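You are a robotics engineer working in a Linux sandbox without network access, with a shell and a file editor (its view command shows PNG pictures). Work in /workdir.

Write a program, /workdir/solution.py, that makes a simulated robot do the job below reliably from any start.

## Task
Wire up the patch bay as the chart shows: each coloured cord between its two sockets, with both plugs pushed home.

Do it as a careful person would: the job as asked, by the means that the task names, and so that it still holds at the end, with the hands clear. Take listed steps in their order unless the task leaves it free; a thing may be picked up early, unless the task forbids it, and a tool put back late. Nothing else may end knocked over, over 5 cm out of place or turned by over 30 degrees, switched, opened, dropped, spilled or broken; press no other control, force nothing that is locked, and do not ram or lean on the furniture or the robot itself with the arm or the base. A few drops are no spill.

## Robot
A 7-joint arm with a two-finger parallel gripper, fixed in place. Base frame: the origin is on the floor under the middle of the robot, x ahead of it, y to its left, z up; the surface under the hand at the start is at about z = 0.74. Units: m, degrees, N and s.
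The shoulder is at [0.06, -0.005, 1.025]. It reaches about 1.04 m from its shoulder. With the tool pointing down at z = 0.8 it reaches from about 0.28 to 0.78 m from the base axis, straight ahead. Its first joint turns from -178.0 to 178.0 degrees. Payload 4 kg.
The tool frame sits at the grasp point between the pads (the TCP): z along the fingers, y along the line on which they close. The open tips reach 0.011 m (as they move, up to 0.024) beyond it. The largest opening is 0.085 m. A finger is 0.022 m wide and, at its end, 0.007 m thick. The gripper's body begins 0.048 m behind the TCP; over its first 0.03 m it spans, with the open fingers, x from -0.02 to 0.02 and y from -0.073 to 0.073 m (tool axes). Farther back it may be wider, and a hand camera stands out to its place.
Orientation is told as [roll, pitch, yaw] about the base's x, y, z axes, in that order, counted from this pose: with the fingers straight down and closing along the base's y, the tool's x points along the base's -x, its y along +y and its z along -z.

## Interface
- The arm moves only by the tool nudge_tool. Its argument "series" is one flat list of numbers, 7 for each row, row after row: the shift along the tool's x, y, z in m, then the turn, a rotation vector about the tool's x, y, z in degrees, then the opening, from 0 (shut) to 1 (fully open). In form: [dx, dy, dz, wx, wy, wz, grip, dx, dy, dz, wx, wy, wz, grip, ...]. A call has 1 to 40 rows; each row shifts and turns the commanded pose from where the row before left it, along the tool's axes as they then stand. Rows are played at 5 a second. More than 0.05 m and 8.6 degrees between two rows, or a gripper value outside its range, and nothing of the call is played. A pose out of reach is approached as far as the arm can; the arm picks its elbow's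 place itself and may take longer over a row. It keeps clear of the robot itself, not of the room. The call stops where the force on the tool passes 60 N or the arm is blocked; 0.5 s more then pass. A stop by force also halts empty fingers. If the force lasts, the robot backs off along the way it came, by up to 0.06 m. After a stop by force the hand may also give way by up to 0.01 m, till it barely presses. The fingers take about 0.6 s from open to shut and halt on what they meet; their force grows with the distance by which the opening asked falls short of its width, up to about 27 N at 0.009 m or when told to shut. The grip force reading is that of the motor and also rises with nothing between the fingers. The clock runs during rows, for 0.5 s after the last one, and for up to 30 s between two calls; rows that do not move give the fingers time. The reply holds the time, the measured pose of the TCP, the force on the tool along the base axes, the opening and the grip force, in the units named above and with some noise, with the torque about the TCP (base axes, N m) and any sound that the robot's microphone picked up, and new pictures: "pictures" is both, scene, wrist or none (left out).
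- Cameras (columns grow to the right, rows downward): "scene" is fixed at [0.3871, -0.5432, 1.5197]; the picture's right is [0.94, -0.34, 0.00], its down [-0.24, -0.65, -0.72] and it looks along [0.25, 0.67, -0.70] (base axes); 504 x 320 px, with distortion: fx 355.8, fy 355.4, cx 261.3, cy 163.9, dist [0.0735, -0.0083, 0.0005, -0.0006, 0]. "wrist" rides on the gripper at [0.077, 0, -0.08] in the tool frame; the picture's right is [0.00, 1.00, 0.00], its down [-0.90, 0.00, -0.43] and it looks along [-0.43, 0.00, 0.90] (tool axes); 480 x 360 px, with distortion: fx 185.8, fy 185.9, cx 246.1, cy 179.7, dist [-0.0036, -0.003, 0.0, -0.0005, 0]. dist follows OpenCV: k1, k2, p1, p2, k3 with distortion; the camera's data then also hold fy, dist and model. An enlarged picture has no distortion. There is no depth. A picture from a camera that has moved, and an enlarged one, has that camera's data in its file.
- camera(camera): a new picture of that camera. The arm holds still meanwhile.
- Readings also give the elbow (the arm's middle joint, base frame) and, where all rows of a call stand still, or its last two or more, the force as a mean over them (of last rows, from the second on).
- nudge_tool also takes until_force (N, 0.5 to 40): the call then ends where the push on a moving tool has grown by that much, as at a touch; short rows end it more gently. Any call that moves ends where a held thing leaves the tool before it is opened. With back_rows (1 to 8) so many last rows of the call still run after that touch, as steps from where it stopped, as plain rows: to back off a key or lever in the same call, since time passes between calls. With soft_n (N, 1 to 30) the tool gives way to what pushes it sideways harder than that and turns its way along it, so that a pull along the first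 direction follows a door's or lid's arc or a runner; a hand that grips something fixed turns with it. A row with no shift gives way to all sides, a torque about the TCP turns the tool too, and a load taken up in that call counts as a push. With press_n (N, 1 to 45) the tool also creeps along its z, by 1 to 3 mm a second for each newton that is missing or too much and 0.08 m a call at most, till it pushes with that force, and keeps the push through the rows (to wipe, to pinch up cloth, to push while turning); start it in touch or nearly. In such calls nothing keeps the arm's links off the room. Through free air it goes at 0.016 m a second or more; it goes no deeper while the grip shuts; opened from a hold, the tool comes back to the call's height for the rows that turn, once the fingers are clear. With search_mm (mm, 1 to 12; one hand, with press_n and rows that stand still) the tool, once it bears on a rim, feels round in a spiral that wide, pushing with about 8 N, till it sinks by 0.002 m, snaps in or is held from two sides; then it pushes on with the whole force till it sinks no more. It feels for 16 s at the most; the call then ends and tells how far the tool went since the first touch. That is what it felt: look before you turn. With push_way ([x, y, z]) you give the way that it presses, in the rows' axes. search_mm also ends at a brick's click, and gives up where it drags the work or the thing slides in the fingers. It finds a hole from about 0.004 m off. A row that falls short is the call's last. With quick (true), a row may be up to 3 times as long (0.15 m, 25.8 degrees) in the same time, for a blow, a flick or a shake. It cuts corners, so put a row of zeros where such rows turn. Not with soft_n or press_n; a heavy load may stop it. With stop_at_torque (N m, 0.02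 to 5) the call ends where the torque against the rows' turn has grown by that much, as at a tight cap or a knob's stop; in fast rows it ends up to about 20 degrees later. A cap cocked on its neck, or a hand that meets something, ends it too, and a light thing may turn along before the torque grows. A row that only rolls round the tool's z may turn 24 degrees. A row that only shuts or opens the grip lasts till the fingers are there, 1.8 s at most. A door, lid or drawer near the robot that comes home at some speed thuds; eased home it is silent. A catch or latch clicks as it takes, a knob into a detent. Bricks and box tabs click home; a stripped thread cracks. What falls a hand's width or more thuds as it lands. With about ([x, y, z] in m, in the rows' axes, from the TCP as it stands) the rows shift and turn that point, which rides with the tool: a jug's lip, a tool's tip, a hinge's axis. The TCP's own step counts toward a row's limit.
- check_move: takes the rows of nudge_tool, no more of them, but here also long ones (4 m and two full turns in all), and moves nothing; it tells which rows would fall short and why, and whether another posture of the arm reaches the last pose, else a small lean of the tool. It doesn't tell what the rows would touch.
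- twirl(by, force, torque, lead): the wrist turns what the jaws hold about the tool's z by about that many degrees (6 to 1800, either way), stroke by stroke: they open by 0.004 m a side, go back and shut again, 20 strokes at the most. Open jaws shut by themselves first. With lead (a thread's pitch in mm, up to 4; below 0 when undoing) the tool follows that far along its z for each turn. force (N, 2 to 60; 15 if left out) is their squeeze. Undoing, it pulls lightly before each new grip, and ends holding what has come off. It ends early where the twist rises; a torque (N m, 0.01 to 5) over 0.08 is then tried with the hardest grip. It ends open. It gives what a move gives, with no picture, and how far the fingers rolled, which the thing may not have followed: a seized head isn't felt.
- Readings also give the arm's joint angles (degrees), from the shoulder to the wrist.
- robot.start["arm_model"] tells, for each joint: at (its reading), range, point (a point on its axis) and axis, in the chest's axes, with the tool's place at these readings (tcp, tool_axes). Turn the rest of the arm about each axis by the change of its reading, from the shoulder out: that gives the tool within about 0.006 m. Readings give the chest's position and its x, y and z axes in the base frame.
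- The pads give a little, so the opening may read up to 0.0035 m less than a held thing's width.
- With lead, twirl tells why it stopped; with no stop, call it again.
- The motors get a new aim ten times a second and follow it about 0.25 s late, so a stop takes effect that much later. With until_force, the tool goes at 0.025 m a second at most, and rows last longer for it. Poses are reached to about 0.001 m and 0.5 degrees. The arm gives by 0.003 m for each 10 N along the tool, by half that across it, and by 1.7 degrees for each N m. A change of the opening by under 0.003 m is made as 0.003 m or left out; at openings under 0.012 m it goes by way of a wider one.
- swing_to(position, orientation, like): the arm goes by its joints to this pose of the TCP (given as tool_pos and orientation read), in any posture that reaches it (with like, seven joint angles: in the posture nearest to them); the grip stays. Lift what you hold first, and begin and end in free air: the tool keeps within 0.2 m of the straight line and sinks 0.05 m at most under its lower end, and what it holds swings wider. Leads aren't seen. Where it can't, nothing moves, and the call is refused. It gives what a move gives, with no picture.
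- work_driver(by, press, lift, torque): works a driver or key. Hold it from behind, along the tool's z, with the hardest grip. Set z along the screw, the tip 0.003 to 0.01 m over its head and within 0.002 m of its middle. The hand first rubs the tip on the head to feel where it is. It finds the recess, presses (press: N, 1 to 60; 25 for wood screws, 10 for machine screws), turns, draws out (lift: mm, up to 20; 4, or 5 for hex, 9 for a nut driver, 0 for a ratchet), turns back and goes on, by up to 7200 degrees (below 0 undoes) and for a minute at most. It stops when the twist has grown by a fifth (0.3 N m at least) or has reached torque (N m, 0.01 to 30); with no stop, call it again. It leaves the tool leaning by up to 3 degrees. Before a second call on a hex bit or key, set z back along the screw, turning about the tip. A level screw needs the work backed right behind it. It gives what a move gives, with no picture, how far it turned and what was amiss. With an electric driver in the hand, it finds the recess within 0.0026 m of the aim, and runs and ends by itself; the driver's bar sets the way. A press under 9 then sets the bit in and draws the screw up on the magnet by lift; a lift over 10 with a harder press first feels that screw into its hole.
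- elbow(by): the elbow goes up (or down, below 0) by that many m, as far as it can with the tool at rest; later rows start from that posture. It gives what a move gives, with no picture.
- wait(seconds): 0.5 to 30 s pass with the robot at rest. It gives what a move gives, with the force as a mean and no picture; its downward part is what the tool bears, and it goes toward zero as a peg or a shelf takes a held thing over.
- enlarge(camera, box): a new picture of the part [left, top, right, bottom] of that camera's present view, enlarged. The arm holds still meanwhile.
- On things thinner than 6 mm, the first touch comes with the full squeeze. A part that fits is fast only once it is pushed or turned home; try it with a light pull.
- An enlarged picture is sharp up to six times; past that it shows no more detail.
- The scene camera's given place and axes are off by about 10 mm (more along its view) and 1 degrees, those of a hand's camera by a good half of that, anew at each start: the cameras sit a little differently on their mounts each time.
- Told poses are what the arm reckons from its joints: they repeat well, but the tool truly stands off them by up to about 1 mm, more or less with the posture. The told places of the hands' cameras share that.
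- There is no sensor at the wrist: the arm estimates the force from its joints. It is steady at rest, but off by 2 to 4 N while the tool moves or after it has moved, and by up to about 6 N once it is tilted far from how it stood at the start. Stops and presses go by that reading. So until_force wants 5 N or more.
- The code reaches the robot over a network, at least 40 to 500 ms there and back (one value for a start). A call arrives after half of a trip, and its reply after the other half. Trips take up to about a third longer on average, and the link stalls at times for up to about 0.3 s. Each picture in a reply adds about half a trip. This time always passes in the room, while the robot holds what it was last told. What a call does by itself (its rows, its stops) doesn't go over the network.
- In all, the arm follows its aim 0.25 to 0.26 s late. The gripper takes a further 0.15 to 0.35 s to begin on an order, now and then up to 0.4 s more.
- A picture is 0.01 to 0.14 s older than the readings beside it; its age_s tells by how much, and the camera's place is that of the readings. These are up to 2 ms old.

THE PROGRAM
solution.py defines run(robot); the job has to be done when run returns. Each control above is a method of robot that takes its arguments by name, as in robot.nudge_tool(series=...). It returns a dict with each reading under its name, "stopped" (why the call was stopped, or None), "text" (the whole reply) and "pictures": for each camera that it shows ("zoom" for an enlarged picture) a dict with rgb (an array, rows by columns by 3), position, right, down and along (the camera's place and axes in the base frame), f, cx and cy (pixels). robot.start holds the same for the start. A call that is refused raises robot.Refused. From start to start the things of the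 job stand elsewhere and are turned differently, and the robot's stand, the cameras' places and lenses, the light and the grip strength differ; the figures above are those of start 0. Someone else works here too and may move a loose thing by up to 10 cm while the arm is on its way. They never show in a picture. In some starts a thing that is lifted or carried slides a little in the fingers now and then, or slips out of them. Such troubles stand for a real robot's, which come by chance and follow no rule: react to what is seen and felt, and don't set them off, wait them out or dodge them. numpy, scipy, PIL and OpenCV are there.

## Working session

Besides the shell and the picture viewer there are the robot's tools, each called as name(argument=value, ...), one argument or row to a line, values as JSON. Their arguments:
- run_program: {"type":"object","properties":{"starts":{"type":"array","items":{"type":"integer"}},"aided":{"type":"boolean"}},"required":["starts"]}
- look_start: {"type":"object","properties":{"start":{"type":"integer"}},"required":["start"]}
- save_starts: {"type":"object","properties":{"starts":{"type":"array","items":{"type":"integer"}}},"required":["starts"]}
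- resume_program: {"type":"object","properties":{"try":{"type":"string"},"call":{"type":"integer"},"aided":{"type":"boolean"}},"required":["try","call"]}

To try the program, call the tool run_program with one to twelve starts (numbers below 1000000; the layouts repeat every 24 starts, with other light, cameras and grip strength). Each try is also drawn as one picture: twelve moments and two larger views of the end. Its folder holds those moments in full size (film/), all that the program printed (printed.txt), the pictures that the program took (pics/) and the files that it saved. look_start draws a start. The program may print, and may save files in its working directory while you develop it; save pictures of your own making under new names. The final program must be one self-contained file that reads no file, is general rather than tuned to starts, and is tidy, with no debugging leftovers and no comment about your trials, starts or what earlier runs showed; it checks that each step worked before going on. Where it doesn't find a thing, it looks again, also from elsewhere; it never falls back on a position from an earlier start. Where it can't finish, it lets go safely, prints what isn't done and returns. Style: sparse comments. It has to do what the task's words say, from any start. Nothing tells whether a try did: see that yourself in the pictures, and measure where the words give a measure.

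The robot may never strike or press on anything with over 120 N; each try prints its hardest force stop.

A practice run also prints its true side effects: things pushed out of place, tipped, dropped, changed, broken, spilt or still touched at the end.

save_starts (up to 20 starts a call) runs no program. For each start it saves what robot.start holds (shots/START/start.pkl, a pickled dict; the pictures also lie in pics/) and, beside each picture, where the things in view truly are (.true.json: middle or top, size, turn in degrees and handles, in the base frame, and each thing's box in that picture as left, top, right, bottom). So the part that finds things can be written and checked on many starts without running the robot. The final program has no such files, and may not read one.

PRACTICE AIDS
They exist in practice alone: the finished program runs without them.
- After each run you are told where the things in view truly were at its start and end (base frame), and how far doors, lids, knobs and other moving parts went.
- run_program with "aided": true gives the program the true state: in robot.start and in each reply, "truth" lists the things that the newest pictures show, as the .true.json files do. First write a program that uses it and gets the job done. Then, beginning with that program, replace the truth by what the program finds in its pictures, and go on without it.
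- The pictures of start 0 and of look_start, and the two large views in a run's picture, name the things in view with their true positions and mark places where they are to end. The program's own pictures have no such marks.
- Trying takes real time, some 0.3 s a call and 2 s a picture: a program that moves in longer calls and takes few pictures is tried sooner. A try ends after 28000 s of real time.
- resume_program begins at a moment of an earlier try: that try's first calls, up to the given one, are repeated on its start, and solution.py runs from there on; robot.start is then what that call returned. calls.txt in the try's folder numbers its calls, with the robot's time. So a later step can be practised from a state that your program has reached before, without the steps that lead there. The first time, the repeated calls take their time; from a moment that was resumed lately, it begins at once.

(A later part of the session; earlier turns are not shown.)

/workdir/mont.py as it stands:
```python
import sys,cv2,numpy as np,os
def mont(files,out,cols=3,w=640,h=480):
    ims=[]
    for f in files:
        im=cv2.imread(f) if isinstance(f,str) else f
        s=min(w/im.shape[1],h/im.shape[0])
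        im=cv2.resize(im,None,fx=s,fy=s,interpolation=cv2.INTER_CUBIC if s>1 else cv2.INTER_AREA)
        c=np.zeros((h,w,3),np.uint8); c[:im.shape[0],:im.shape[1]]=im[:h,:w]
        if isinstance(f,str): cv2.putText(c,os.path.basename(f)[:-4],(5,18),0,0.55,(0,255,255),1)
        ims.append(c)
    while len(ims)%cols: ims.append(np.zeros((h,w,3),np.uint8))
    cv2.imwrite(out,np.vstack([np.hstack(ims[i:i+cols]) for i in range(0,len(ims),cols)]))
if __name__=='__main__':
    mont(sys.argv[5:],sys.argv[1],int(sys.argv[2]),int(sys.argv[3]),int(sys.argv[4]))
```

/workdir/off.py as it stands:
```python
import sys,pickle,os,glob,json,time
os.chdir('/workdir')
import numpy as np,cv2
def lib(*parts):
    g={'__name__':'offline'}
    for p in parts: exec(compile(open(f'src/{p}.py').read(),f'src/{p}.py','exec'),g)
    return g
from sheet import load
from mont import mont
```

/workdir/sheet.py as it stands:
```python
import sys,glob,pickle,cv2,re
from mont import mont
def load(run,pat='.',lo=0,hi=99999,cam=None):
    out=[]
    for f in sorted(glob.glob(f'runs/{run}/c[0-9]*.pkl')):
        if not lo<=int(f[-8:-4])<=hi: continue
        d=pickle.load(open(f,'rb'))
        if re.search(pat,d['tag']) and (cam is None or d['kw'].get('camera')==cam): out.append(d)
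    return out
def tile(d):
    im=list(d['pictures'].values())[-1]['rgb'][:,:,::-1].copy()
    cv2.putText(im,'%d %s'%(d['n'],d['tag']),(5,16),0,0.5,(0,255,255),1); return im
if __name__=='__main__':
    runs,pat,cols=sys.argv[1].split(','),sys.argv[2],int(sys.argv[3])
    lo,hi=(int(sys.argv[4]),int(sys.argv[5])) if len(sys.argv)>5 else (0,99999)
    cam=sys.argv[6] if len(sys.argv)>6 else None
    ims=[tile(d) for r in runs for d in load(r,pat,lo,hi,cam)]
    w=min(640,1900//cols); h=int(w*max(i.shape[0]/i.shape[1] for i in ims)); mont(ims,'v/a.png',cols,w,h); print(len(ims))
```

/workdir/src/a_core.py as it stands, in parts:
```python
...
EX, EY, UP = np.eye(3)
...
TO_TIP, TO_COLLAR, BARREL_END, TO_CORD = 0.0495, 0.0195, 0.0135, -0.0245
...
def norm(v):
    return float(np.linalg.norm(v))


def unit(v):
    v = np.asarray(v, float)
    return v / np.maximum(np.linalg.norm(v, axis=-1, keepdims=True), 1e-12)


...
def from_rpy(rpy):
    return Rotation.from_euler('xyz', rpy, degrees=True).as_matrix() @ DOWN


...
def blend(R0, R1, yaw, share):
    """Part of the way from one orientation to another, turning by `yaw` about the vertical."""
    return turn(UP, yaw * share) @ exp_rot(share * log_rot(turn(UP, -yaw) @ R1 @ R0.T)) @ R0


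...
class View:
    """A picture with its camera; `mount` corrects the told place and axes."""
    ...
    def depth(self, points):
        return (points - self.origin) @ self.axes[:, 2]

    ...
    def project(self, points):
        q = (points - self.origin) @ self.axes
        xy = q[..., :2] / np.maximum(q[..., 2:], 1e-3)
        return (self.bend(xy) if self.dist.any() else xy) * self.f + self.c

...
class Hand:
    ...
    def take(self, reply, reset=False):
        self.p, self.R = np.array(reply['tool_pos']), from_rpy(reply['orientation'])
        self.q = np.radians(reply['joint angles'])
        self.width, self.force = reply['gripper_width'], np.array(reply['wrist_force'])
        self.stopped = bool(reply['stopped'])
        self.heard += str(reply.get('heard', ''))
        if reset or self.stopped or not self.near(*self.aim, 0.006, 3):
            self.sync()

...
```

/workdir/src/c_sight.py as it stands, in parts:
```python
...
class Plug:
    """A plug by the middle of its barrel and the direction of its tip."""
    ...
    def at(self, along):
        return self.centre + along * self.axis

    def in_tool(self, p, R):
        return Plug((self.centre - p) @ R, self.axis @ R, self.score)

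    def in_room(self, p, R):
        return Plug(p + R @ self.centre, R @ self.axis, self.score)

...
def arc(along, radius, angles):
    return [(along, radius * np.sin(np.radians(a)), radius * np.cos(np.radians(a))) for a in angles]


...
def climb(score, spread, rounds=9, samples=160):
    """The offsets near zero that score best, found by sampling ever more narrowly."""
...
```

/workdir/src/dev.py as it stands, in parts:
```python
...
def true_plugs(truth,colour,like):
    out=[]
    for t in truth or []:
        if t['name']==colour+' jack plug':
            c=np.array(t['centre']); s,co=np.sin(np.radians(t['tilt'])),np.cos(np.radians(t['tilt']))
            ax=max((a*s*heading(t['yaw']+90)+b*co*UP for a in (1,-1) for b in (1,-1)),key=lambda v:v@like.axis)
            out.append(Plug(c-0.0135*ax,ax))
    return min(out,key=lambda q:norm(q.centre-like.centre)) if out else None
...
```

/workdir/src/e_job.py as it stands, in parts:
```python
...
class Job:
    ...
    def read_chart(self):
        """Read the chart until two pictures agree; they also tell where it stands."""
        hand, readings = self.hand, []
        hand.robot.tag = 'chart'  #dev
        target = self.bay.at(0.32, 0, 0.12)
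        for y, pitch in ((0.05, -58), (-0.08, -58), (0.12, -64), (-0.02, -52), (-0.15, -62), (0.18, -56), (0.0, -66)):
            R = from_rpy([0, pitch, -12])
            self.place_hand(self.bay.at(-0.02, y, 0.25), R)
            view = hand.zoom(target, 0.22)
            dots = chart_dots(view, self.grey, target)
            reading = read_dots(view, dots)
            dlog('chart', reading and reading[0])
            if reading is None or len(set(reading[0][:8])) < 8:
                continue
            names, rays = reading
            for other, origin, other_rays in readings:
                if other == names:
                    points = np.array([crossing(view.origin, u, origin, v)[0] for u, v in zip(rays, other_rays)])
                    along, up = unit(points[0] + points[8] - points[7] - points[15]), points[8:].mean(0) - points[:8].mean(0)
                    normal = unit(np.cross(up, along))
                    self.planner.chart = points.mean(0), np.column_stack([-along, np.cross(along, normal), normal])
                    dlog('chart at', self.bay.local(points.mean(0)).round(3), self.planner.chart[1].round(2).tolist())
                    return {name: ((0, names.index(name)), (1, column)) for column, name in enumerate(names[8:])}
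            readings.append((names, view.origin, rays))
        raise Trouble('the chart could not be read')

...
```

View /workdir/v/a.png

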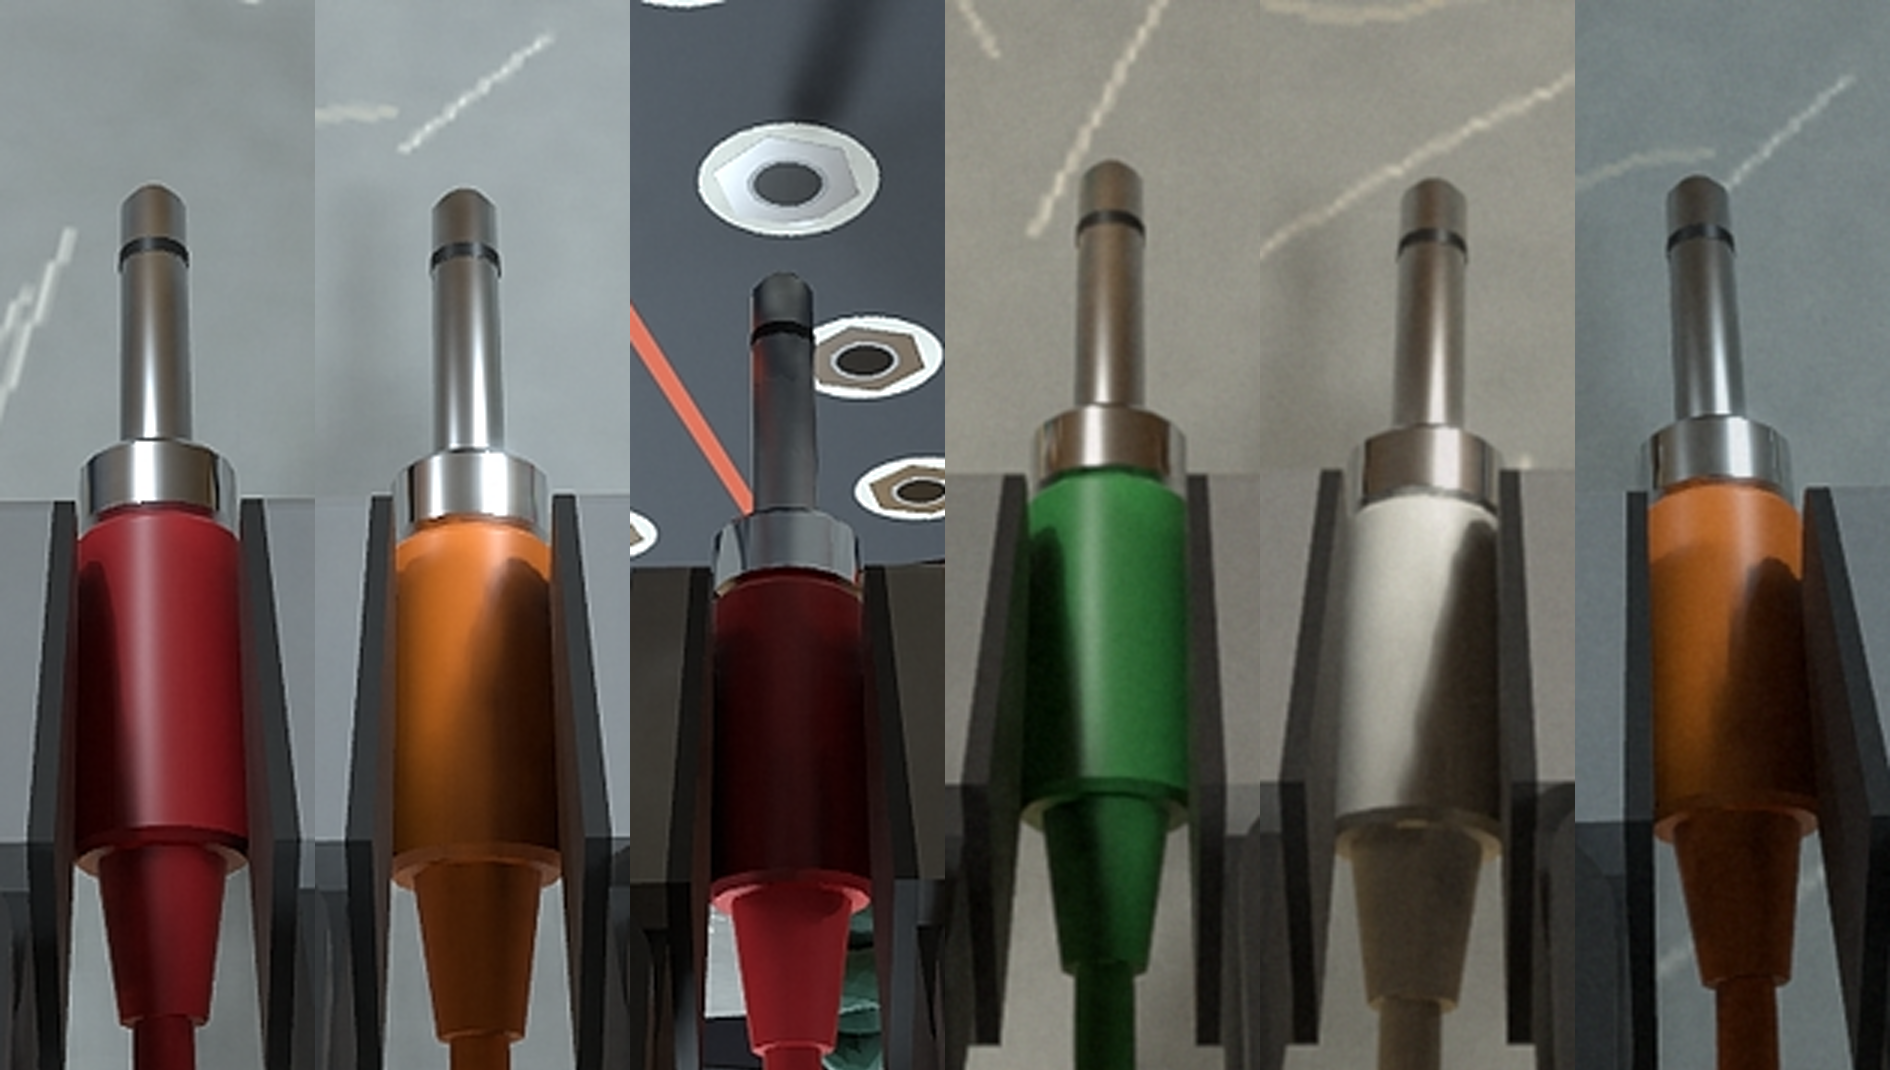

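```bash
cd /workdir; cat > src/c2_held.py <<'E'


def plug_edges(ring=41.9, collar=6.9, front=13.2, barrel=7.2, back=-12.6, tail=-24.5, root=4.9, end=3.4, tip=1.8):
    """Stretches of a plug's outline: points (along, across, towards the camera; mm), and the way across each."""
    bows = [arc(along, radius, np.linspace(-55, 55, 8)) for along, radius in
            ((49.5, tip), (ring + 0.75, 3.2), (ring - 0.75, 3.2), (19.5, collar), (front, barrel), (back, barrel), (tail, end))]
    sides = [np.linspace([a, side * r, 0], [b, side * s, 0], 8) for side in (1, -1) for a, r, b, s in
             ((47, 3.2, 36, 3.2), (35, 3.2, 26, 3.2), (19, collar, 14.5, collar), (12, barrel, 0, barrel),
              (0, barrel, -12, barrel), (-15, root + (end - root) * 0.14, tail + 0.5, end + (root - end) * 0.05))]
    return np.concatenate([bows, sides]) / 1000, np.repeat([EX, EY], [len(bows), len(sides)], 0)[:, None]


EDGES, ACROSS = plug_edges()


def edge_match(view, image, centres, axes, step):
    across = unit(np.cross(axes, centres - view.origin))
    frames = np.stack([axes, across, np.cross(axes, across)], -2)[:, None]
    sides = [view.project(centres[:, None, None] + (EDGES + side * step * ACROSS) @ frames) for side in (1, -1)]
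    a, b = [cv2.remap(image, np.float32(uv.reshape(len(uv), -1, 2)), None, cv2.INTER_LINEAR, borderMode=cv2.BORDER_REPLICATE)
            for uv in sides]
    jumps = (a - b).reshape(len(centres), *EDGES.shape)
    strength = np.median(np.linalg.norm(jumps, axis=-1), -1)
    strength[:, 1:3] = np.maximum(jumps[:, 1:3].mean((-1, -2)) * [1.7, -1.7], 0)
    return strength / (strength + 0.3)


def fit_held(view, guess, closing):
    """Fit a plug between the pads to the edges in a picture; it may have slid or turned in their plane."""
    rise = np.cross(closing, guess.axis)
    basis = np.array([guess.axis, rise, closing])
    log = np.log(view.rgb.astype(np.float32) + 12)
    scale = view.f[0] / view.depth(guess.centre)

    def pose(x):
        return guess.centre + x[:, :3] @ basis, unit(guess.axis + x[:, 3:] @ basis[1:])

    def score(step, image, around, x):
        x = x + around
        return edge_match(view, image, *pose(x), step).mean(-1) - 0.001 * np.square(x / [0.008, 0.005, 0.001, 0.15, 0.02]).sum(-1)

    coarse, fine = [partial(score, step, cv2.GaussianBlur(log, (0, 0), 0.7 * step * scale)) for step in (0.0006, 0.00025)]
    grid = np.array([[a, b, y, t, 0] for a in np.arange(-0.016, 0.0161, 0.001) for b in np.arange(-0.008, 0.0081, 0.002)
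                     for y in (-0.0007, 0, 0.0007) for t in np.arange(-0.4, 0.41, 0.08)])
    found = []
    for x in grid[np.argsort(-coarse(0, grid))[:40:5]]:
        x = x + climb(partial(coarse, x), [0.0012, 0.0015, 0.0005, 0.05, 0.012], 6, 120)
        x = x + climb(partial(fine, x), [0.0006, 0.0008, 0.0002, 0.025, 0.006], 7, 120)
        found.append((fine(x, np.zeros((1, 5)))[0], x))
    best, x = max(found, key=lambda item: item[0])
    centres, axes = pose(x[None])
    return Plug(centres[0], axes[0], float(best))
E
cat > t_held.py <<'E'
from off import *
g=lib('a_core','b_bay','c_sight','c2_held','d_plan','dev'); globals().update({k:v for k,v in g.items() if k[0]!='_'})
def cases(runs):
    out=[]
    for run in runs:
        ds=[d for d in load(run,'^(held|hover|high)',cam='wrist') if 'held' in d]
        for d in ds:
            h=Plug(*d['held']); ang=np.degrees(np.arctan2(h.axis[2],h.axis[0]))
            if not 40<ang<80: continue
            s=d['state']; p,R=np.array(s['tool_pos']),from_rpy(s['orientation'])
            colour=d['tag'].split()[1]
            nxt=[e for e in ds if e['n']>=d['n'] and e['tag'].startswith('hover')][:1]
            t=None
            if nxt and nxt[0]['n']-d['n']<16 and nxt[0]['tag'].split()[1]==colour:
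                e=nxt[0]; s=e['state']; p2,R2=np.array(s['tool_pos']),from_rpy(s['orientation'])
                t=true_plugs(e['truth'],colour,Plug(*e['held']).in_room(p2,R2)); t=t and t.in_tool(p2,R2)
            out.append((run,d['n'],d['tag'],View(d['pictures']['zoom'],d['ctx']['mount']),p,R,h,t))
    return out
def rel(q,h):
    perp=np.cross(EY,h.axis); d=q.centre-h.centre
    return np.array([d@h.axis*1000,d@perp*1000,d[1]*1000,np.degrees(np.arcsin(q.axis@perp)),(q.at(TO_TIP)-h.at(TO_TIP))@perp*1000])
def draw(view,w,label):
    im=cv2.resize(view.rgb[:,:,::-1],None,fx=2,fy=2,interpolation=cv2.INTER_CUBIC)
    across=unit(np.cross(w.axis,w.centre-view.origin)); fr=np.array([w.axis,across,np.cross(w.axis,across)])
    for u,v in view.project(w.centre+g['EDGES']@fr).reshape(-1,2): cv2.circle(im,(int(round(2*u+.5)),int(round(2*v+.5))),1,(0,255,255),-1)
    im=im[:712,400:590].copy(); cv2.putText(im,label,(2,14),0,0.45,(0,255,255),1); return im
if __name__=='__main__':
    ims=[]
    for run,n,tag,view,p,R,h,t in cases(sys.argv[1].split(',')):
        if len(sys.argv)>2 and not tag.startswith(sys.argv[2]): continue
        t0=time.time(); w=fit_held(view,h.in_room(p,R),R[:,1]); q=w.in_tool(p,R)
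        print(run,n,tag.ljust(13),'%.2f'%w.score,'fit',rel(q,h).round(1),'true',t and rel(t,h).round(1),'%.1fs'%(time.time()-t0))
        ims.append(draw(view,w,'%d %.2f'%(n,w.score)))
    ims=ims[:20]
    while len(ims)%10: ims.append(ims[0]*0)
    cv2.imwrite('v/a.png',np.vstack([np.hstack(ims[i:i+10]) for i in range(0,len(ims),10)]))
E
python3 t_held.py 012_start0,012_start19 held
```

```text
012_start0 54 held red      0.64 fit [ 2.5 -5.4 -0.5  1.5 -4.1] true [ 1.1 -0.5 -0.9  0.3 -0.2] 1.0s
012_start0 78 held red      0.61 fit [ 1.7 -2.4  1.4 -0.4 -2.8] true [ 1.5 -1.2 -0.4  0.8 -0.5] 0.8s
012_start0 116 held blue     0.60 fit [ 3.1 -6.   1.1  1.4 -4.8] true None 0.8s
012_start0 182 held blue     0.59 fit [-1.1  0.9  0.4  3.1  3.6] true None 0.9s
012_start0 283 held green    0.54 fit [ -1.8 -11.2   1.2  -1.2 -12.3] true [-5.7  1.7 -0.7 -6.2 -3.7] 0.8s
012_start0 325 held yellow   0.59 fit [ 2.3 -5.7  0.   1.3 -4.6] true None 0.8s
012_start0 365 held yellow   0.55 fit [ 1.6 -5.5  1.   3.  -2.9] true None 0.9s
012_start0 405 held white    0.52 fit [ 1.4 -6.8  1.   3.  -4.2] true [-0.6 -0.2  0.3  0.2  0. ] 0.8s
012_start0 471 held orange   0.58 fit [ 1.4 -3.9  1.1  0.9 -3.1] true [ 0.2 -0.6  0.1  0.1 -0.5] 0.9s
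012_start0 498 held orange   0.59 fit [ 0.7 -6.2  0.2 -1.7 -7.6] true [-0.3  0.6  1.3  1.6  2. ] 0.8s
012_start0 540 held purple   0.56 fit [ 3.2 -6.2 -0.6  1.9 -4.6] true [ 1.9 -0.3  0.7  0.1 -0.3] 0.8s
012_start0 651 held pink     0.53 fit [ 0.9 -4.3  1.3  2.8 -2. ] true None 0.9s
012_start0 692 held pink     0.50 fit [ 2.8 -3.5  0.1 -0.1 -3.5] true None 0.8s
012_start19 53 held red      0.60 fit [ 3.7 -7.1  1.5  3.  -4.6] true [ 1.6  0.6 -0.9  0.2  0.8] 0.8s
012_start19 114 held blue     0.59 fit [ 3.4 -5.8 -0.6  0.9 -5. ] true None 0.8s
012_start19 181 held green    0.57 fit [ 5.2 -8.5  1.7  3.6 -5.4] true [2.1 0.  0.1 0.2 0.2] 0.8s
012_start19 204 held green    0.56 fit [ 1.8 -5.3 -0.1  6.4  0.2] true [-0.3 -0.5 -0.5 -3.6 -3.6] 0.9s
012_start19 249 held yellow   0.56 fit [ 2.  -6.   1.3  1.6 -4.6] true None 0.8s
012_start19 290 held yellow   0.53 fit [ 0.5 -4.2  0.3  2.6 -1.9] true None 0.8s
012_start19 331 held white    0.50 fit [-3.3  6.4  1.1 -3.4  3.5] true [-0.2  1.2  1.  -0.4  0.9] 0.8s
012_start19 395 held orange   0.56 fit [ 2.4 -5.6 -0.2  2.9 -3.1] true [ 0.1  0.1 -0.1  0.1  0.2] 0.9s
012_start19 460 held purple   0.58 fit [ 3.  -5.4  1.4  1.  -4.5] true [ 1.5  0.1 -0.8  0.4  0.4] 0.9s
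012_start19 522 held pink     0.50 fit [ 3.2 -8.1 -0.3  3.6 -4.9] true None 0.8s
012_start19 582 held pink     0.50 fit [ 2.7 -9.3  1.7  7.2 -3.1] true None 0.9s
```

View /workdir/v/a.png

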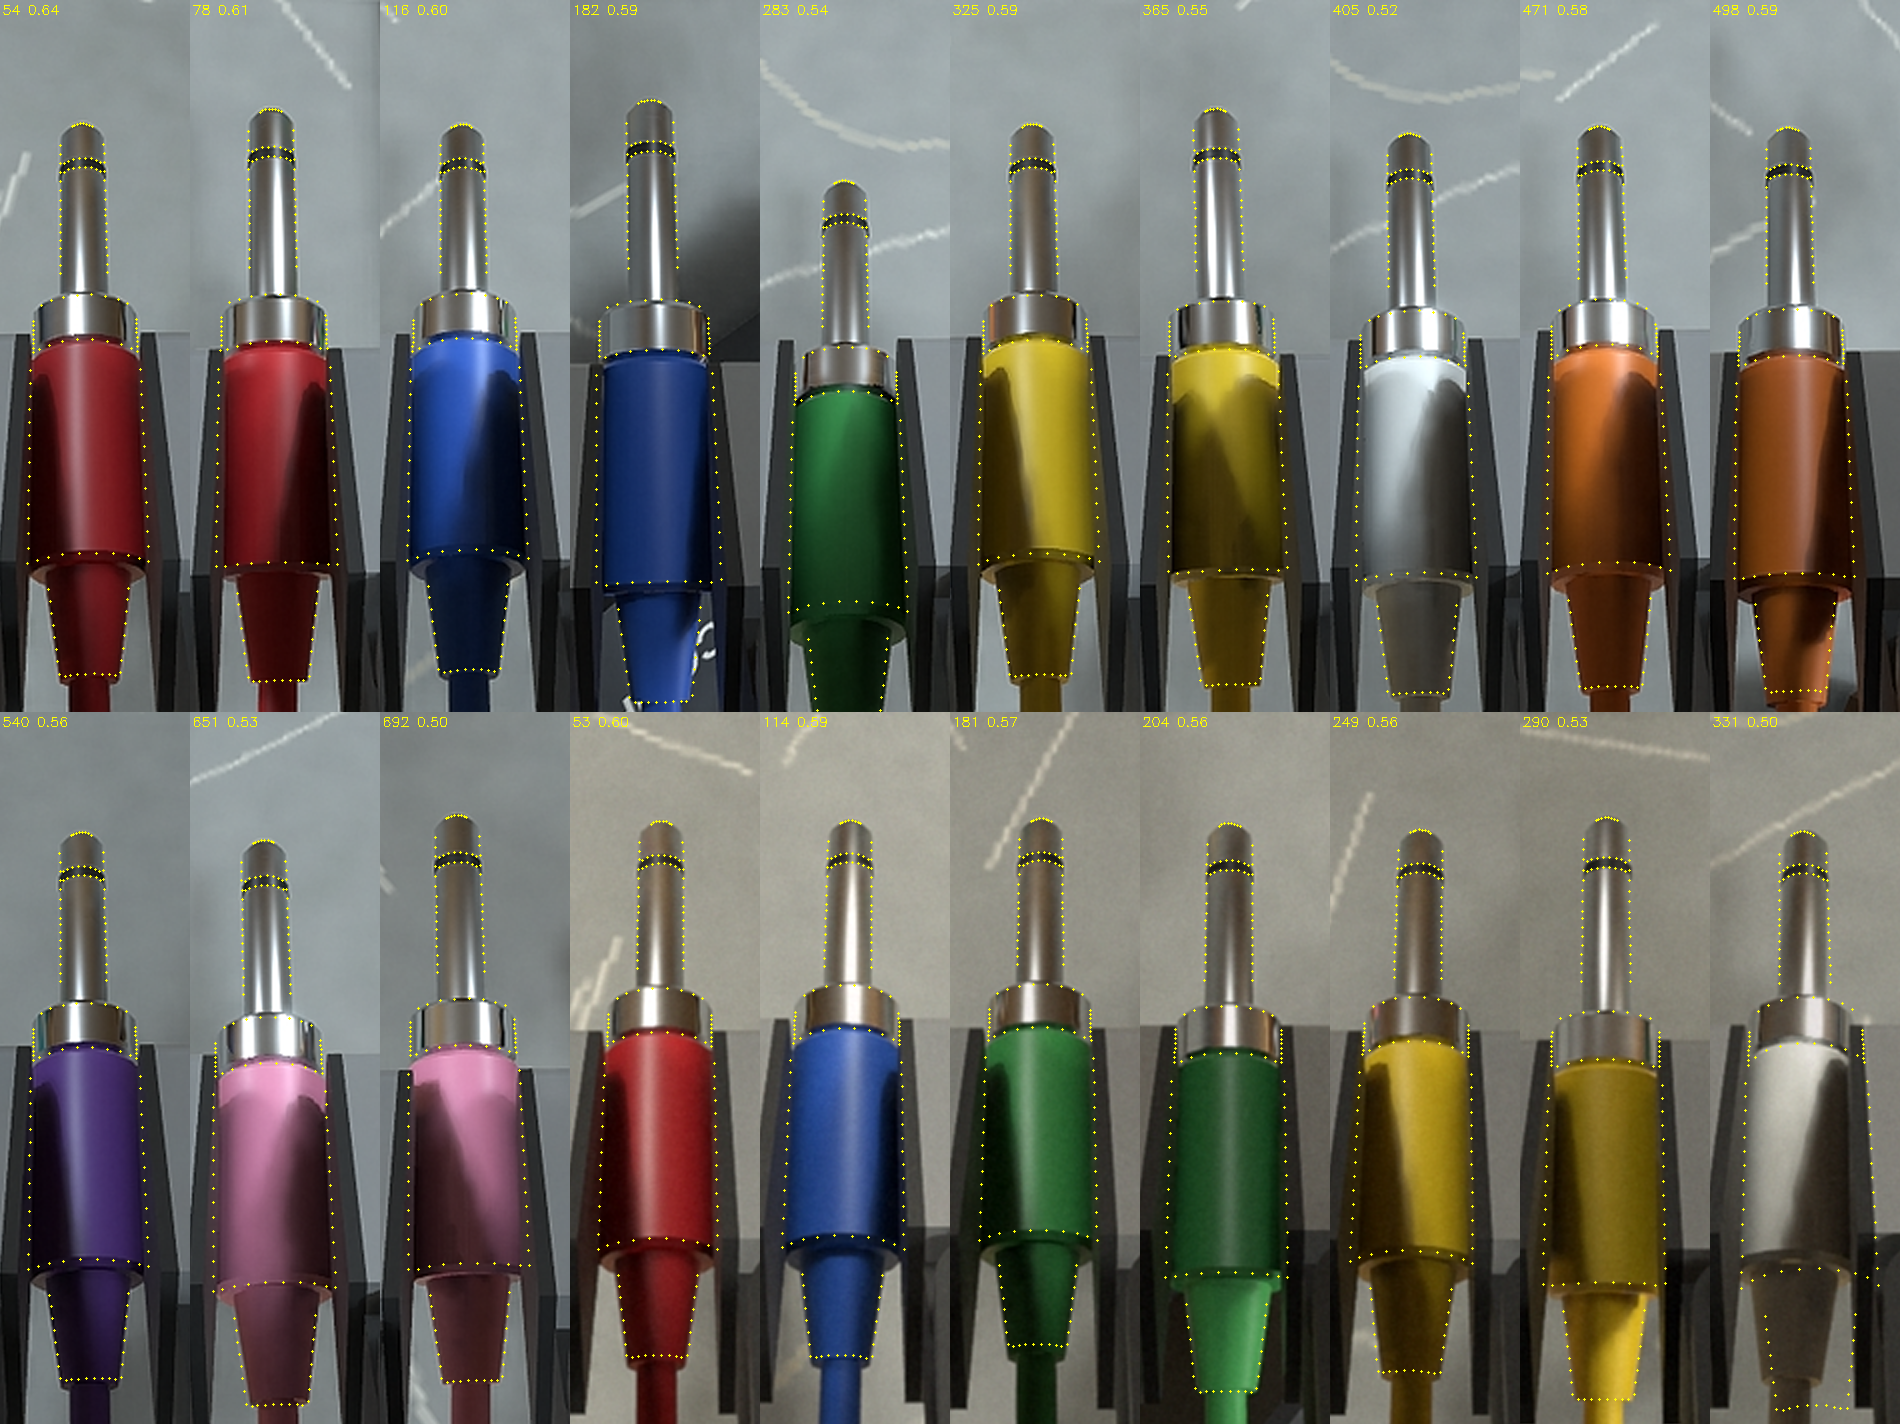

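```bash
cd /workdir; cat > t_geo.py <<'E'
from t_held import *
cs=[c for c in cases(['012_start0','012_start19','012_start4','008_start0','008_start4','008_start14','012_start23']) if c[7] is not None and c[2].startswith('held') and np.abs(rel(c[7],c[6])[[1,3]]).max()<1.3 and abs(rel(c[7],c[6])[0])<2.5]
print(len(cs))
def edges(G):
    bows=[arc(G[k],r,np.linspace(-55,55,8)) for k,r in (('tip',G['rt']),('r1',G['rs']),('r2',G['rs']),('cf',G['rc']),('bf',G['rb']),('bb',G['rb']),('te',G['re']))]
    f=lambda a:G['ro']+(G['re']-G['ro'])*(a+13.5)/(G['te']+13.5)
    sides=[np.linspace([a,s*r,0],[b,s*q,0],8) for s in (1,-1) for a,r,b,q in ((46.5,G['rs'],36,G['rs']),(35,G['rs'],26,G['rs']),(19,G['rc'],14.5,G['rc']),(11,G['rb'],0,G['rb']),(0,G['rb'],-12,G['rb']),(-15,f(-15),-24,f(-24)))]
    return np.concatenate([bows,sides])/1000
G=dict(tip=49.5,rt=1.8,r1=42.65,r2=41.15,rs=3.2,cf=19.5,rc=6.9,bf=13.2,rb=6.9,bb=-12.6,te=-25.2,re=3.4,ro=4.9)
data=[]
for run,n,tag,view,p,R,h,t in cs:
    ax=unit(h.axis+t.axis); c=t.centre*[1,0,1]; perp=np.cross(EY,ax); c=c+0.5*perp*((h.centre-c)@perp)
    w=Plug(c,ax*[1,0,1]).in_room(p,R); log=np.log(view.rgb.astype(np.float32)+12); sc=view.f[0]/view.depth(w.centre)
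    data.append([view,w,np.array([w.axis,np.cross(R[:,1],w.axis),R[:,1]]),log,sc,np.zeros(5)])
def pose(d,x): return d[1].centre+x[:,:3]@d[2],unit(d[1].axis+x[:,3:]@d[2][1:])
for it,step in enumerate((0.0006,0.0006,0.0004,0.0004,0.0003,0.00025,0.00025,0.00025)):
    g['EDGES']=edges(G); ims=[cv2.GaussianBlur(d[3],(0,0),0.7*step*d[4]) for d in data]
    for d,im in zip(data,ims):
        f=lambda x:edge_match(d[0],im,*pose(d,x+d[5]),step).mean(-1)-0.002*np.square((x+d[5])/[0.002,0.0006,0.002,0.01,0.03]).sum(-1)
        d[5]=d[5]+climb(f,[0.0007,0.0004,0.0007,0.007,0.01],8,150)
    m=np.mean([d[5] for d in data],0)
    for d in data: d[5]=d[5]-m*[1,1,0,1,0]
    for k in G:
        if k=='tip' : continue
        best=[]
        for dv in np.linspace(-1.5,1.5,13)*step*1000:
            g['EDGES']=edges({**G,k:G[k]+dv})
            best.append((np.mean([edge_match(d[0],im,*pose(d,d[5][None]),step).mean() for d,im in zip(data,ims)]),dv))
        G[k]+=max(best)[1]
    print(it,round(max(best)[0],3),(m*[1e3,1e3,1e3,57,57]).round(2),{k:round(v,2) for k,v in G.items()})
print((np.array([d[5] for d in data])*[1e3,1e3,1e3,57,57]).std(0).round(2))
g['EDGES']=edges(G)
print(np.mean([edge_match(d[0],im,*pose(d,d[5][None]),step)[0] for d,im in zip(data,ims)],0).round(2))
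E
python3 t_geo.py
```

```text
26
0 0.65 [-0.09 -1.03  0.55 -0.64 -0.1 ] {'tip': 49.5, 'rt': np.float64(0.9), 'r1': np.float64(41.75), 'r2': np.float64(40.25), 'rs': np.float64(2.9), 'cf': np.float64(18.6), 'rc': np.float64(6.6), 'bf': np.float64(12.6), 'rb': np.float64(6.45), 'bb': np.float64(-12.75), 'te': np.float64(-24.3), 're': np.float64(3.4), 'ro': np.float64(4.3)}
1 0.661 [-0.05 -0.    0.56 -0.21 -0.09] {'tip': 49.5, 'rt': np.float64(0.15), 'r1': np.float64(41.75), 'r2': np.float64(39.95), 'rs': np.float64(2.9), 'cf': np.float64(18.75), 'rc': np.float64(6.6), 'bf': np.float64(13.5), 'rb': np.float64(6.45), 'bb': np.float64(-12.75), 'te': np.float64(-24.45), 're': np.float64(3.55), 'ro': np.float64(4.3)}
2 0.645 [ 0.03 -0.05  0.56  0.07 -0.07] {'tip': 49.5, 'rt': np.float64(0.15), 'r1': np.float64(41.65), 'r2': np.float64(40.15), 'rs': np.float64(2.9), 'cf': np.float64(18.75), 'rc': np.float64(6.6), 'bf': np.float64(13.5), 'rb': np.float64(6.35), 'bb': np.float64(-12.75), 'te': np.float64(-24.45), 're': np.float64(3.55), 'ro': np.float64(4.3)}
3 0.645 [-0.01  0.03  0.55  0.01 -0.07] {'tip': 49.5, 'rt': np.float64(0.15), 'r1': np.float64(41.65), 'r2': np.float64(40.15), 'rs': np.float64(2.9), 'cf': np.float64(18.75), 'rc': np.float64(6.6), 'bf': np.float64(13.5), 'rb': np.float64(6.35), 'bb': np.float64(-12.85), 'te': np.float64(-24.35), 're': np.float64(3.55), 'ro': np.float64(4.3)}
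4 0.628 [-0.07  0.09  0.55  0.09 -0.07] {'tip': 49.5, 'rt': np.float64(0.15), 'r1': np.float64(41.65), 'r2': np.float64(40.23), 'rs': np.float64(2.98), 'cf': np.float64(18.75), 'rc': np.float64(6.6), 'bf': np.float64(13.5), 'rb': np.float64(6.35), 'bb': np.float64(-13.08), 'te': np.float64(-24.42), 're': np.float64(3.55), 'ro': np.float64(4.38)}
5 0.614 [ 0.09 -0.13  0.55 -0.   -0.08] {'tip': 49.5, 'rt': np.float64(0.15), 'r1': np.float64(41.65), 'r2': np.float64(40.16), 'rs': np.float64(2.98), 'cf': np.float64(18.81), 'rc': np.float64(6.6), 'bf': np.float64(13.56), 'rb': np.float64(6.35), 'bb': np.float64(-13.01), 'te': np.float64(-24.3), 're': np.float64(3.49), 'ro': np.float64(4.44)}
6 0.615 [ 0.05 -0.12  0.55  0.08 -0.06] {'tip': 49.5, 'rt': np.float64(0.21), 'r1': np.float64(41.65), 'r2': np.float64(40.16), 'rs': np.float64(2.98), 'cf': np.float64(18.81), 'rc': np.float64(6.6), 'bf': np.float64(13.56), 'rb': np.float64(6.35), 'bb': np.float64(-13.08), 'te': np.float64(-24.24), 're': np.float64(3.42), 'ro': np.float64(4.5)}
7 0.618 [ 0.1  -0.19  0.55  0.06 -0.07] {'tip': 49.5, 'rt': np.float64(0.21), 'r1': np.float64(41.65), 'r2': np.float64(40.16), 'rs': np.float64(2.98), 'cf': np.float64(18.81), 'rc': np.float64(6.6), 'bf': np.float64(13.56), 'rb': np.float64(6.35), 'bb': np.float64(-13.08), 'te': np.float64(-24.11), 're': np.float64(3.36), 'ro': np.float64(4.5)}
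[0.53 0.4  0.77 0.6  0.57]
[0.64 0.62 0.61 0.54 0.63 0.58 0.59 0.57 0.6  0.55 0.64 0.68 0.8  0.55
 0.58 0.54 0.61 0.61 0.79]
```

```bash
cd /workdir; sed -i "s/^G=dict.*/G=dict(tip=48.7,rt=1.3,r1=41.65,r2=40.16,rs=3.0,cf=18.8,rc=6.6,bf=13.5,rb=6.35,rb2=6.35,bb=-13.0,te=-24.2,re=3.4,ro=4.5)/; s/if k=='tip' : continue/if k=='rt' : continue/; s/('bb',G\['rb'\])/('bb',G['rb2'])/; s/(11,G\['rb'\],0,G\['rb'\]),(0,G\['rb'\],-12,G\['rb'\])/(12,G['rb'],0,(G['rb']+G['rb2'])\/2),(0,(G['rb']+G['rb2'])\/2,-12,G['rb2'])/; s/{k:round(v,2)/{k:round(float(v),2)/; s/(0.0006,0.0006,0.0004,0.0004,0.0003,0.00025,0.00025,0.00025)/(0.0004,0.0003,0.00025,0.00025,0.00025,0.0002,0.0002)/" t_geo.py; python3 t_geo.py
```

```text
26
0 0.649 [-0.06  0.05  0.55  0.02 -0.06] {'tip': 48.7, 'rt': 1.3, 'r1': 41.65, 'r2': 40.06, 'rs': 3.0, 'cf': 18.8, 'rc': 6.6, 'bf': 13.5, 'rb': 6.35, 'rb2': 6.35, 'bb': -13.1, 'te': -24.2, 're': 3.4, 'ro': 4.4}
1 0.631 [ 0.02 -0.06  0.55  0.06 -0.07] {'tip': 48.7, 'rt': 1.3, 'r1': 41.65, 'r2': 40.13, 'rs': 3.0, 'cf': 18.8, 'rc': 6.6, 'bf': 13.5, 'rb': 6.35, 'rb2': 6.35, 'bb': -13.1, 'te': -24.12, 're': 3.4, 'ro': 4.48}
2 0.617 [ 0.07 -0.09  0.56  0.   -0.09] {'tip': 48.7, 'rt': 1.3, 'r1': 41.59, 'r2': 40.13, 'rs': 3.0, 'cf': 18.86, 'rc': 6.6, 'bf': 13.56, 'rb': 6.35, 'rb2': 6.35, 'bb': -13.1, 'te': -24.06, 're': 3.34, 'ro': 4.54}
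3 0.617 [ 0.04 -0.09  0.56  0.08 -0.08] {'tip': 48.7, 'rt': 1.3, 'r1': 41.65, 'r2': 40.13, 'rs': 3.0, 'cf': 18.86, 'rc': 6.6, 'bf': 13.56, 'rb': 6.35, 'rb2': 6.35, 'bb': -13.1, 'te': -24.06, 're': 3.34, 'ro': 4.54}
4 0.618 [ 0.03 -0.09  0.55  0.05 -0.08] {'tip': 48.7, 'rt': 1.3, 'r1': 41.65, 'r2': 40.13, 'rs': 3.0, 'cf': 18.86, 'rc': 6.6, 'bf': 13.56, 'rb': 6.35, 'rb2': 6.35, 'bb': -13.1, 'te': -24.06, 're': 3.34, 'ro': 4.54}
5 0.596 [ 0.03 -0.11  0.55  0.07 -0.09] {'tip': 48.7, 'rt': 1.3, 'r1': 41.6, 'r2': 40.13, 'rs': 3.0, 'cf': 18.81, 'rc': 6.6, 'bf': 13.56, 'rb': 6.3, 'rb2': 6.35, 'bb': -13.1, 'te': -24.06, 're': 3.29, 'ro': 4.54}
6 0.597 [ 0.03 -0.05  0.55  0.04 -0.09] {'tip': 48.7, 'rt': 1.3, 'r1': 41.6, 'r2': 40.13, 'rs': 3.0, 'cf': 18.81, 'rc': 6.6, 'bf': 13.56, 'rb': 6.3, 'rb2': 6.35, 'bb': -13.1, 'te': -24.06, 're': 3.29, 'ro': 4.54}
[0.54 0.44 0.76 0.65 0.55]
[0.62 0.61 0.59 0.53 0.62 0.59 0.58 0.54 0.57 0.52 0.61 0.65 0.78 0.52
 0.56 0.52 0.57 0.6  0.78]
```

```bash
cd /workdir; python3 - <<'E'
s=open('src/c2_held.py').read()
a=s.index('def plug_edges'); b=s.index('def edge_match')
s=s[:a]+'''# A plug's edges (mm): bows round it, from the tip and the black ring backwards, and stretches of its sides.
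BOWS = [arc(along, radius, np.linspace(-55, 55, 8)) for along, radius in
        ((48.7, 1.3), (41.6, 3.0), (40.1, 3.0), (18.8, 6.6), (13.55, 6.35), (-13.1, 6.35), (-24.1, 3.3))]
SIDES = [np.linspace([a, side * r, 0], [b, side * s, 0], 8) for side in (1, -1) for a, r, b, s in
         ((46.5, 3, 36, 3), (35, 3, 26, 3), (18.5, 6.6, 14.5, 6.6), (12, 6.33, 0, 6.33), (0, 6.33, -12, 6.33),
          (-15, 4.37, -24, 3.3))]
EDGES, ACROSS = np.concatenate([BOWS, SIDES]) / 1000, np.repeat([EX, EY], [len(BOWS), len(SIDES)], 0)[:, None]


'''+s[b:]
open('src/c2_held.py','w').write(s)
s=open('t_held.py').read()
s=s.replace("    ims=[]\n","    ims=[]; E=[]\n").replace("        ims.append(draw","        if t: E.append(rel(q,h)-rel(t,h))\n        ims.append(draw").replace("    ims=ims[:20]","    E=np.array(E); print('median',np.median(E,0).round(2),'mad',(1.48*np.median(abs(E-np.median(E,0)),0)).round(2),'max',abs(E).max(0).round(1))\n    ims=ims[:20]")
open('t_held.py','w').write(s)
E
python3 t_held.py 012_start23,012_start4,012_start0,012_start19,008_start14,008_start23 held
```

```text
012_start23 133 held red      0.53 fit [ 1.5 -0.1  1.2 -0.9 -1. ] true [ 0.4  1.9  0.  -0.8  1.2] 1.0s
012_start23 172 held blue     0.59 fit [ 0.7  1.8  0.5 -2.3 -0.2] true None 0.8s
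012_start23 236 held green    0.55 fit [ 2.5 -1.   0.2  1.  -0.1] true [ 3.4 -1.9  2.2  0.4 -1.5] 0.9s
012_start23 259 held green    0.49 fit [ 3.7  3.8  0.9 -2.2  1.9] true [ 2.6  4.  -0.2  2.6  6.2] 0.8s
012_start23 302 held yellow   0.58 fit [ 1.2 -1.7  0.3  0.9 -1. ] true None 0.8s
012_start23 344 held yellow   0.56 fit [ 2.4  0.4  0.9 -5.3 -4.2] true None 1.0s
012_start23 392 held white    0.51 fit [-0.1 -0.3  1.1 -0.1 -0.4] true [-0.9  0.5 -0.6  0.4  0.9] 0.8s
012_start23 466 held orange   0.59 fit [-0.  -1.   1.   1.  -0.1] true [-0.6  0.6 -0.6 -0.4  0.3] 0.8s
012_start23 562 held orange   0.46 fit [-12.1  -6.2   0.4 -19.2 -22.5] true None 1.0s
012_start23 579 held orange   0.53 fit [ 2.6 -0.3 -0.   0.7  0.3] true [ 2.7 -0.8  1.   0.3 -0.5] 0.9s
012_start23 617 held purple   0.53 fit [ 2.7 -0.4  0.1 -0.2 -0.6] true [ 3.5 -2.   1.6 -0.1 -2.1] 0.8s
012_start23 659 held purple   0.51 fit [ 2.5  2.5  1.3 -6.6 -3.2] true [ 2.2 -1.  -0.8 -0.1 -1.1] 1.0s
012_start23 794 held pink     0.51 fit [ 2.3 -1.6  0.5  1.6 -0.2] true None 0.9s
012_start4 86 held red      0.65 fit [ 4.4 -1.1  0.9  1.7  0.4] true [ 3.8 -1.4  0.3  0.8 -0.7] 0.9s
012_start4 125 held blue     0.63 fit [ 0.5  0.9  0.7 -1.8 -0.6] true None 0.9s
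012_start4 191 held green    0.63 fit [ 2.  -2.1 -0.5  1.8 -0.5] true [ 0.6  0.2 -0.1 -0.4 -0.1] 0.9s
012_start4 257 held yellow   0.61 fit [ 1.1 -1.9  0.1  0.3 -1.6] true None 1.0s
012_start4 299 held yellow   0.61 fit [ 1.   1.6  0.6 -6.7 -4.2] true None 0.9s
012_start4 353 held white    0.60 fit [ 1.3  0.   0.7 -1.  -0.8] true [ 0.9 -0.4 -0.7  0.6  0.1] 0.9s
012_start4 416 held orange   0.60 fit [ 2.3 -0.3  0.8  0.9  0.4] true [ 2.1 -0.4 -0.7 -0.3 -0.7] 0.9s
012_start4 480 held purple   0.62 fit [ 1.6 -0.9 -0.5  1.2  0.1] true [ 0.7  0.5 -0.7  0.3  0.8] 0.9s
012_start4 565 held pink     0.56 fit [ 1.7 -0.8  1.   1.   0. ] true None 1.0s
012_start4 606 held pink     0.56 fit [-12.7  -4.8  -0.2   3.9  -1.5] true None 0.9s
012_start0 54 held red      0.68 fit [-0.5  2.9 -0.6 -1.3  1.8] true [ 1.1 -0.5 -0.9  0.3 -0.2] 0.9s
012_start0 78 held red      0.70 fit [ 1.4 -0.7  1.4  1.3  0.3] true [ 1.5 -1.2 -0.4  0.8 -0.5] 0.9s
012_start0 116 held blue     0.64 fit [-0.2  3.8  1.  -3.   1.2] true None 0.9s
012_start0 182 held blue     0.66 fit [-1.4  2.1  0.3  5.4  6.8] true None 1.0s
012_start0 283 held green    0.64 fit [-5.7  0.8  1.  -6.2 -4.5] true [-5.7  1.7 -0.7 -6.2 -3.7] 0.9s
012_start0 325 held yellow   0.63 fit [-0.5  2.2 -0.1 -1.6  0.8] true None 0.9s
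012_start0 365 held yellow   0.61 fit [ 0.5 -0.1  1.   1.3  1. ] true None 0.9s
012_start0 405 held white    0.61 fit [-0.2 -0.8  1.2  0.5 -0.4] true [-0.6 -0.2  0.3  0.2  0. ] 0.9s
012_start0 471 held orange   0.67 fit [-0.1  0.4  1.   0.5  0.9] true [ 0.2 -0.6  0.1  0.1 -0.5] 1.0s
012_start0 498 held orange   0.65 fit [-1.2  2.5  0.1 -5.2 -2. ] true [-0.3  0.6  1.3  1.6  2. ] 0.6s
012_start0 540 held purple   0.63 fit [ 0.7  1.2 -0.7 -0.7  0.6] true [ 1.9 -0.3  0.7  0.1 -0.3] 0.6s
012_start0 651 held pink     0.58 fit [-0.1  0.5  1.6  0.2  0.7] true None 0.8s
012_start0 692 held pink     0.57 fit [ 2.4 -1.6 -0.1  1.7 -0.1] true None 1.0s
012_start19 53 held red      0.63 fit [0.1 1.3 1.6 0.1 1.4] true [ 1.6  0.6 -0.9  0.2  0.8] 0.9s
012_start19 114 held blue     0.62 fit [ 0.8  0.9 -0.5 -1.1 -0. ] true None 1.0s
012_start19 181 held green    0.63 fit [1.4 0.6 1.7 0.  0.6] true [2.1 0.  0.1 0.2 0.2] 0.9s
012_start19 204 held green    0.62 fit [ 0.3 -0.7  0.   5.   3.7] true [-0.3 -0.5 -0.5 -3.6 -3.6] 0.9s
012_start19 249 held yellow   0.62 fit [ 0.4 -1.1  1.5 -0.1 -1.2] true None 1.0s
012_start19 290 held yellow   0.59 fit [-0.2 -1.8  0.4  3.8  1.4] true None 0.8s
012_start19 331 held white    0.56 fit [ 0.7  0.5 -0.4 -0.6 -0. ] true [-0.2  1.2  1.  -0.4  0.9] 0.8s
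012_start19 395 held orange   0.62 fit [ 0.5  0.1 -0.2  0.8  0.8] true [ 0.1  0.1 -0.1  0.1  0.2] 1.0s
012_start19 460 held purple   0.62 fit [-0.7  3.2  1.4 -1.6  1.8] true [ 1.5  0.1 -0.8  0.4  0.4] 0.8s
012_start19 522 held pink     0.57 fit [ 0.4 -0.9 -0.1  1.1  0.1] true None 1.0s
012_start19 582 held pink     0.52 fit [ 1.   0.9  1.8 -0.7  0.3] true None 0.8s
008_start14 56 held red      0.65 fit [ 0.9  0.4  0.6 -0.7 -0.2] true [ 1.2  0.2  0.2 -0.4 -0.1] 0.8s
008_start14 82 held red      0.63 fit [ 2.1 -0.9  0.5  1.3  0.2] true [ 1.4  0.2  0.2 -0.7 -0.5] 1.0s
008_start14 184 held green    0.60 fit [ 1.1  0.4  0.3 -0.3  0.1] true [ 1.7  0.2 -0.4 -0.2  0. ] 0.8s
008_start23 112 held blue     0.60 fit [ 2.2  0.8  0.2 -0.6  0.3] true None 0.8s
008_start23 148 held blue     0.55 fit [ 3.2 -2.2 -0.2  0.9 -1.4] true None 1.0s
008_start23 205 held green    0.59 fit [ 0.8  2.2  0.7 -2.   0.5] true [ 0.2  2.1 -0.1  0.6  2.6] 0.9s
008_start23 227 held green    0.58 fit [1.7 0.4 1.1 0.3 0.7] true [ 1.5  0.2  3.1 -0.3 -0.1] 0.8s
median [ 0.23  0.2   0.7  -0.08  0.41] mad [0.85 1.23 1.4  1.11 1.35] max [2.2 3.5 2.4 8.6 7.3]
```

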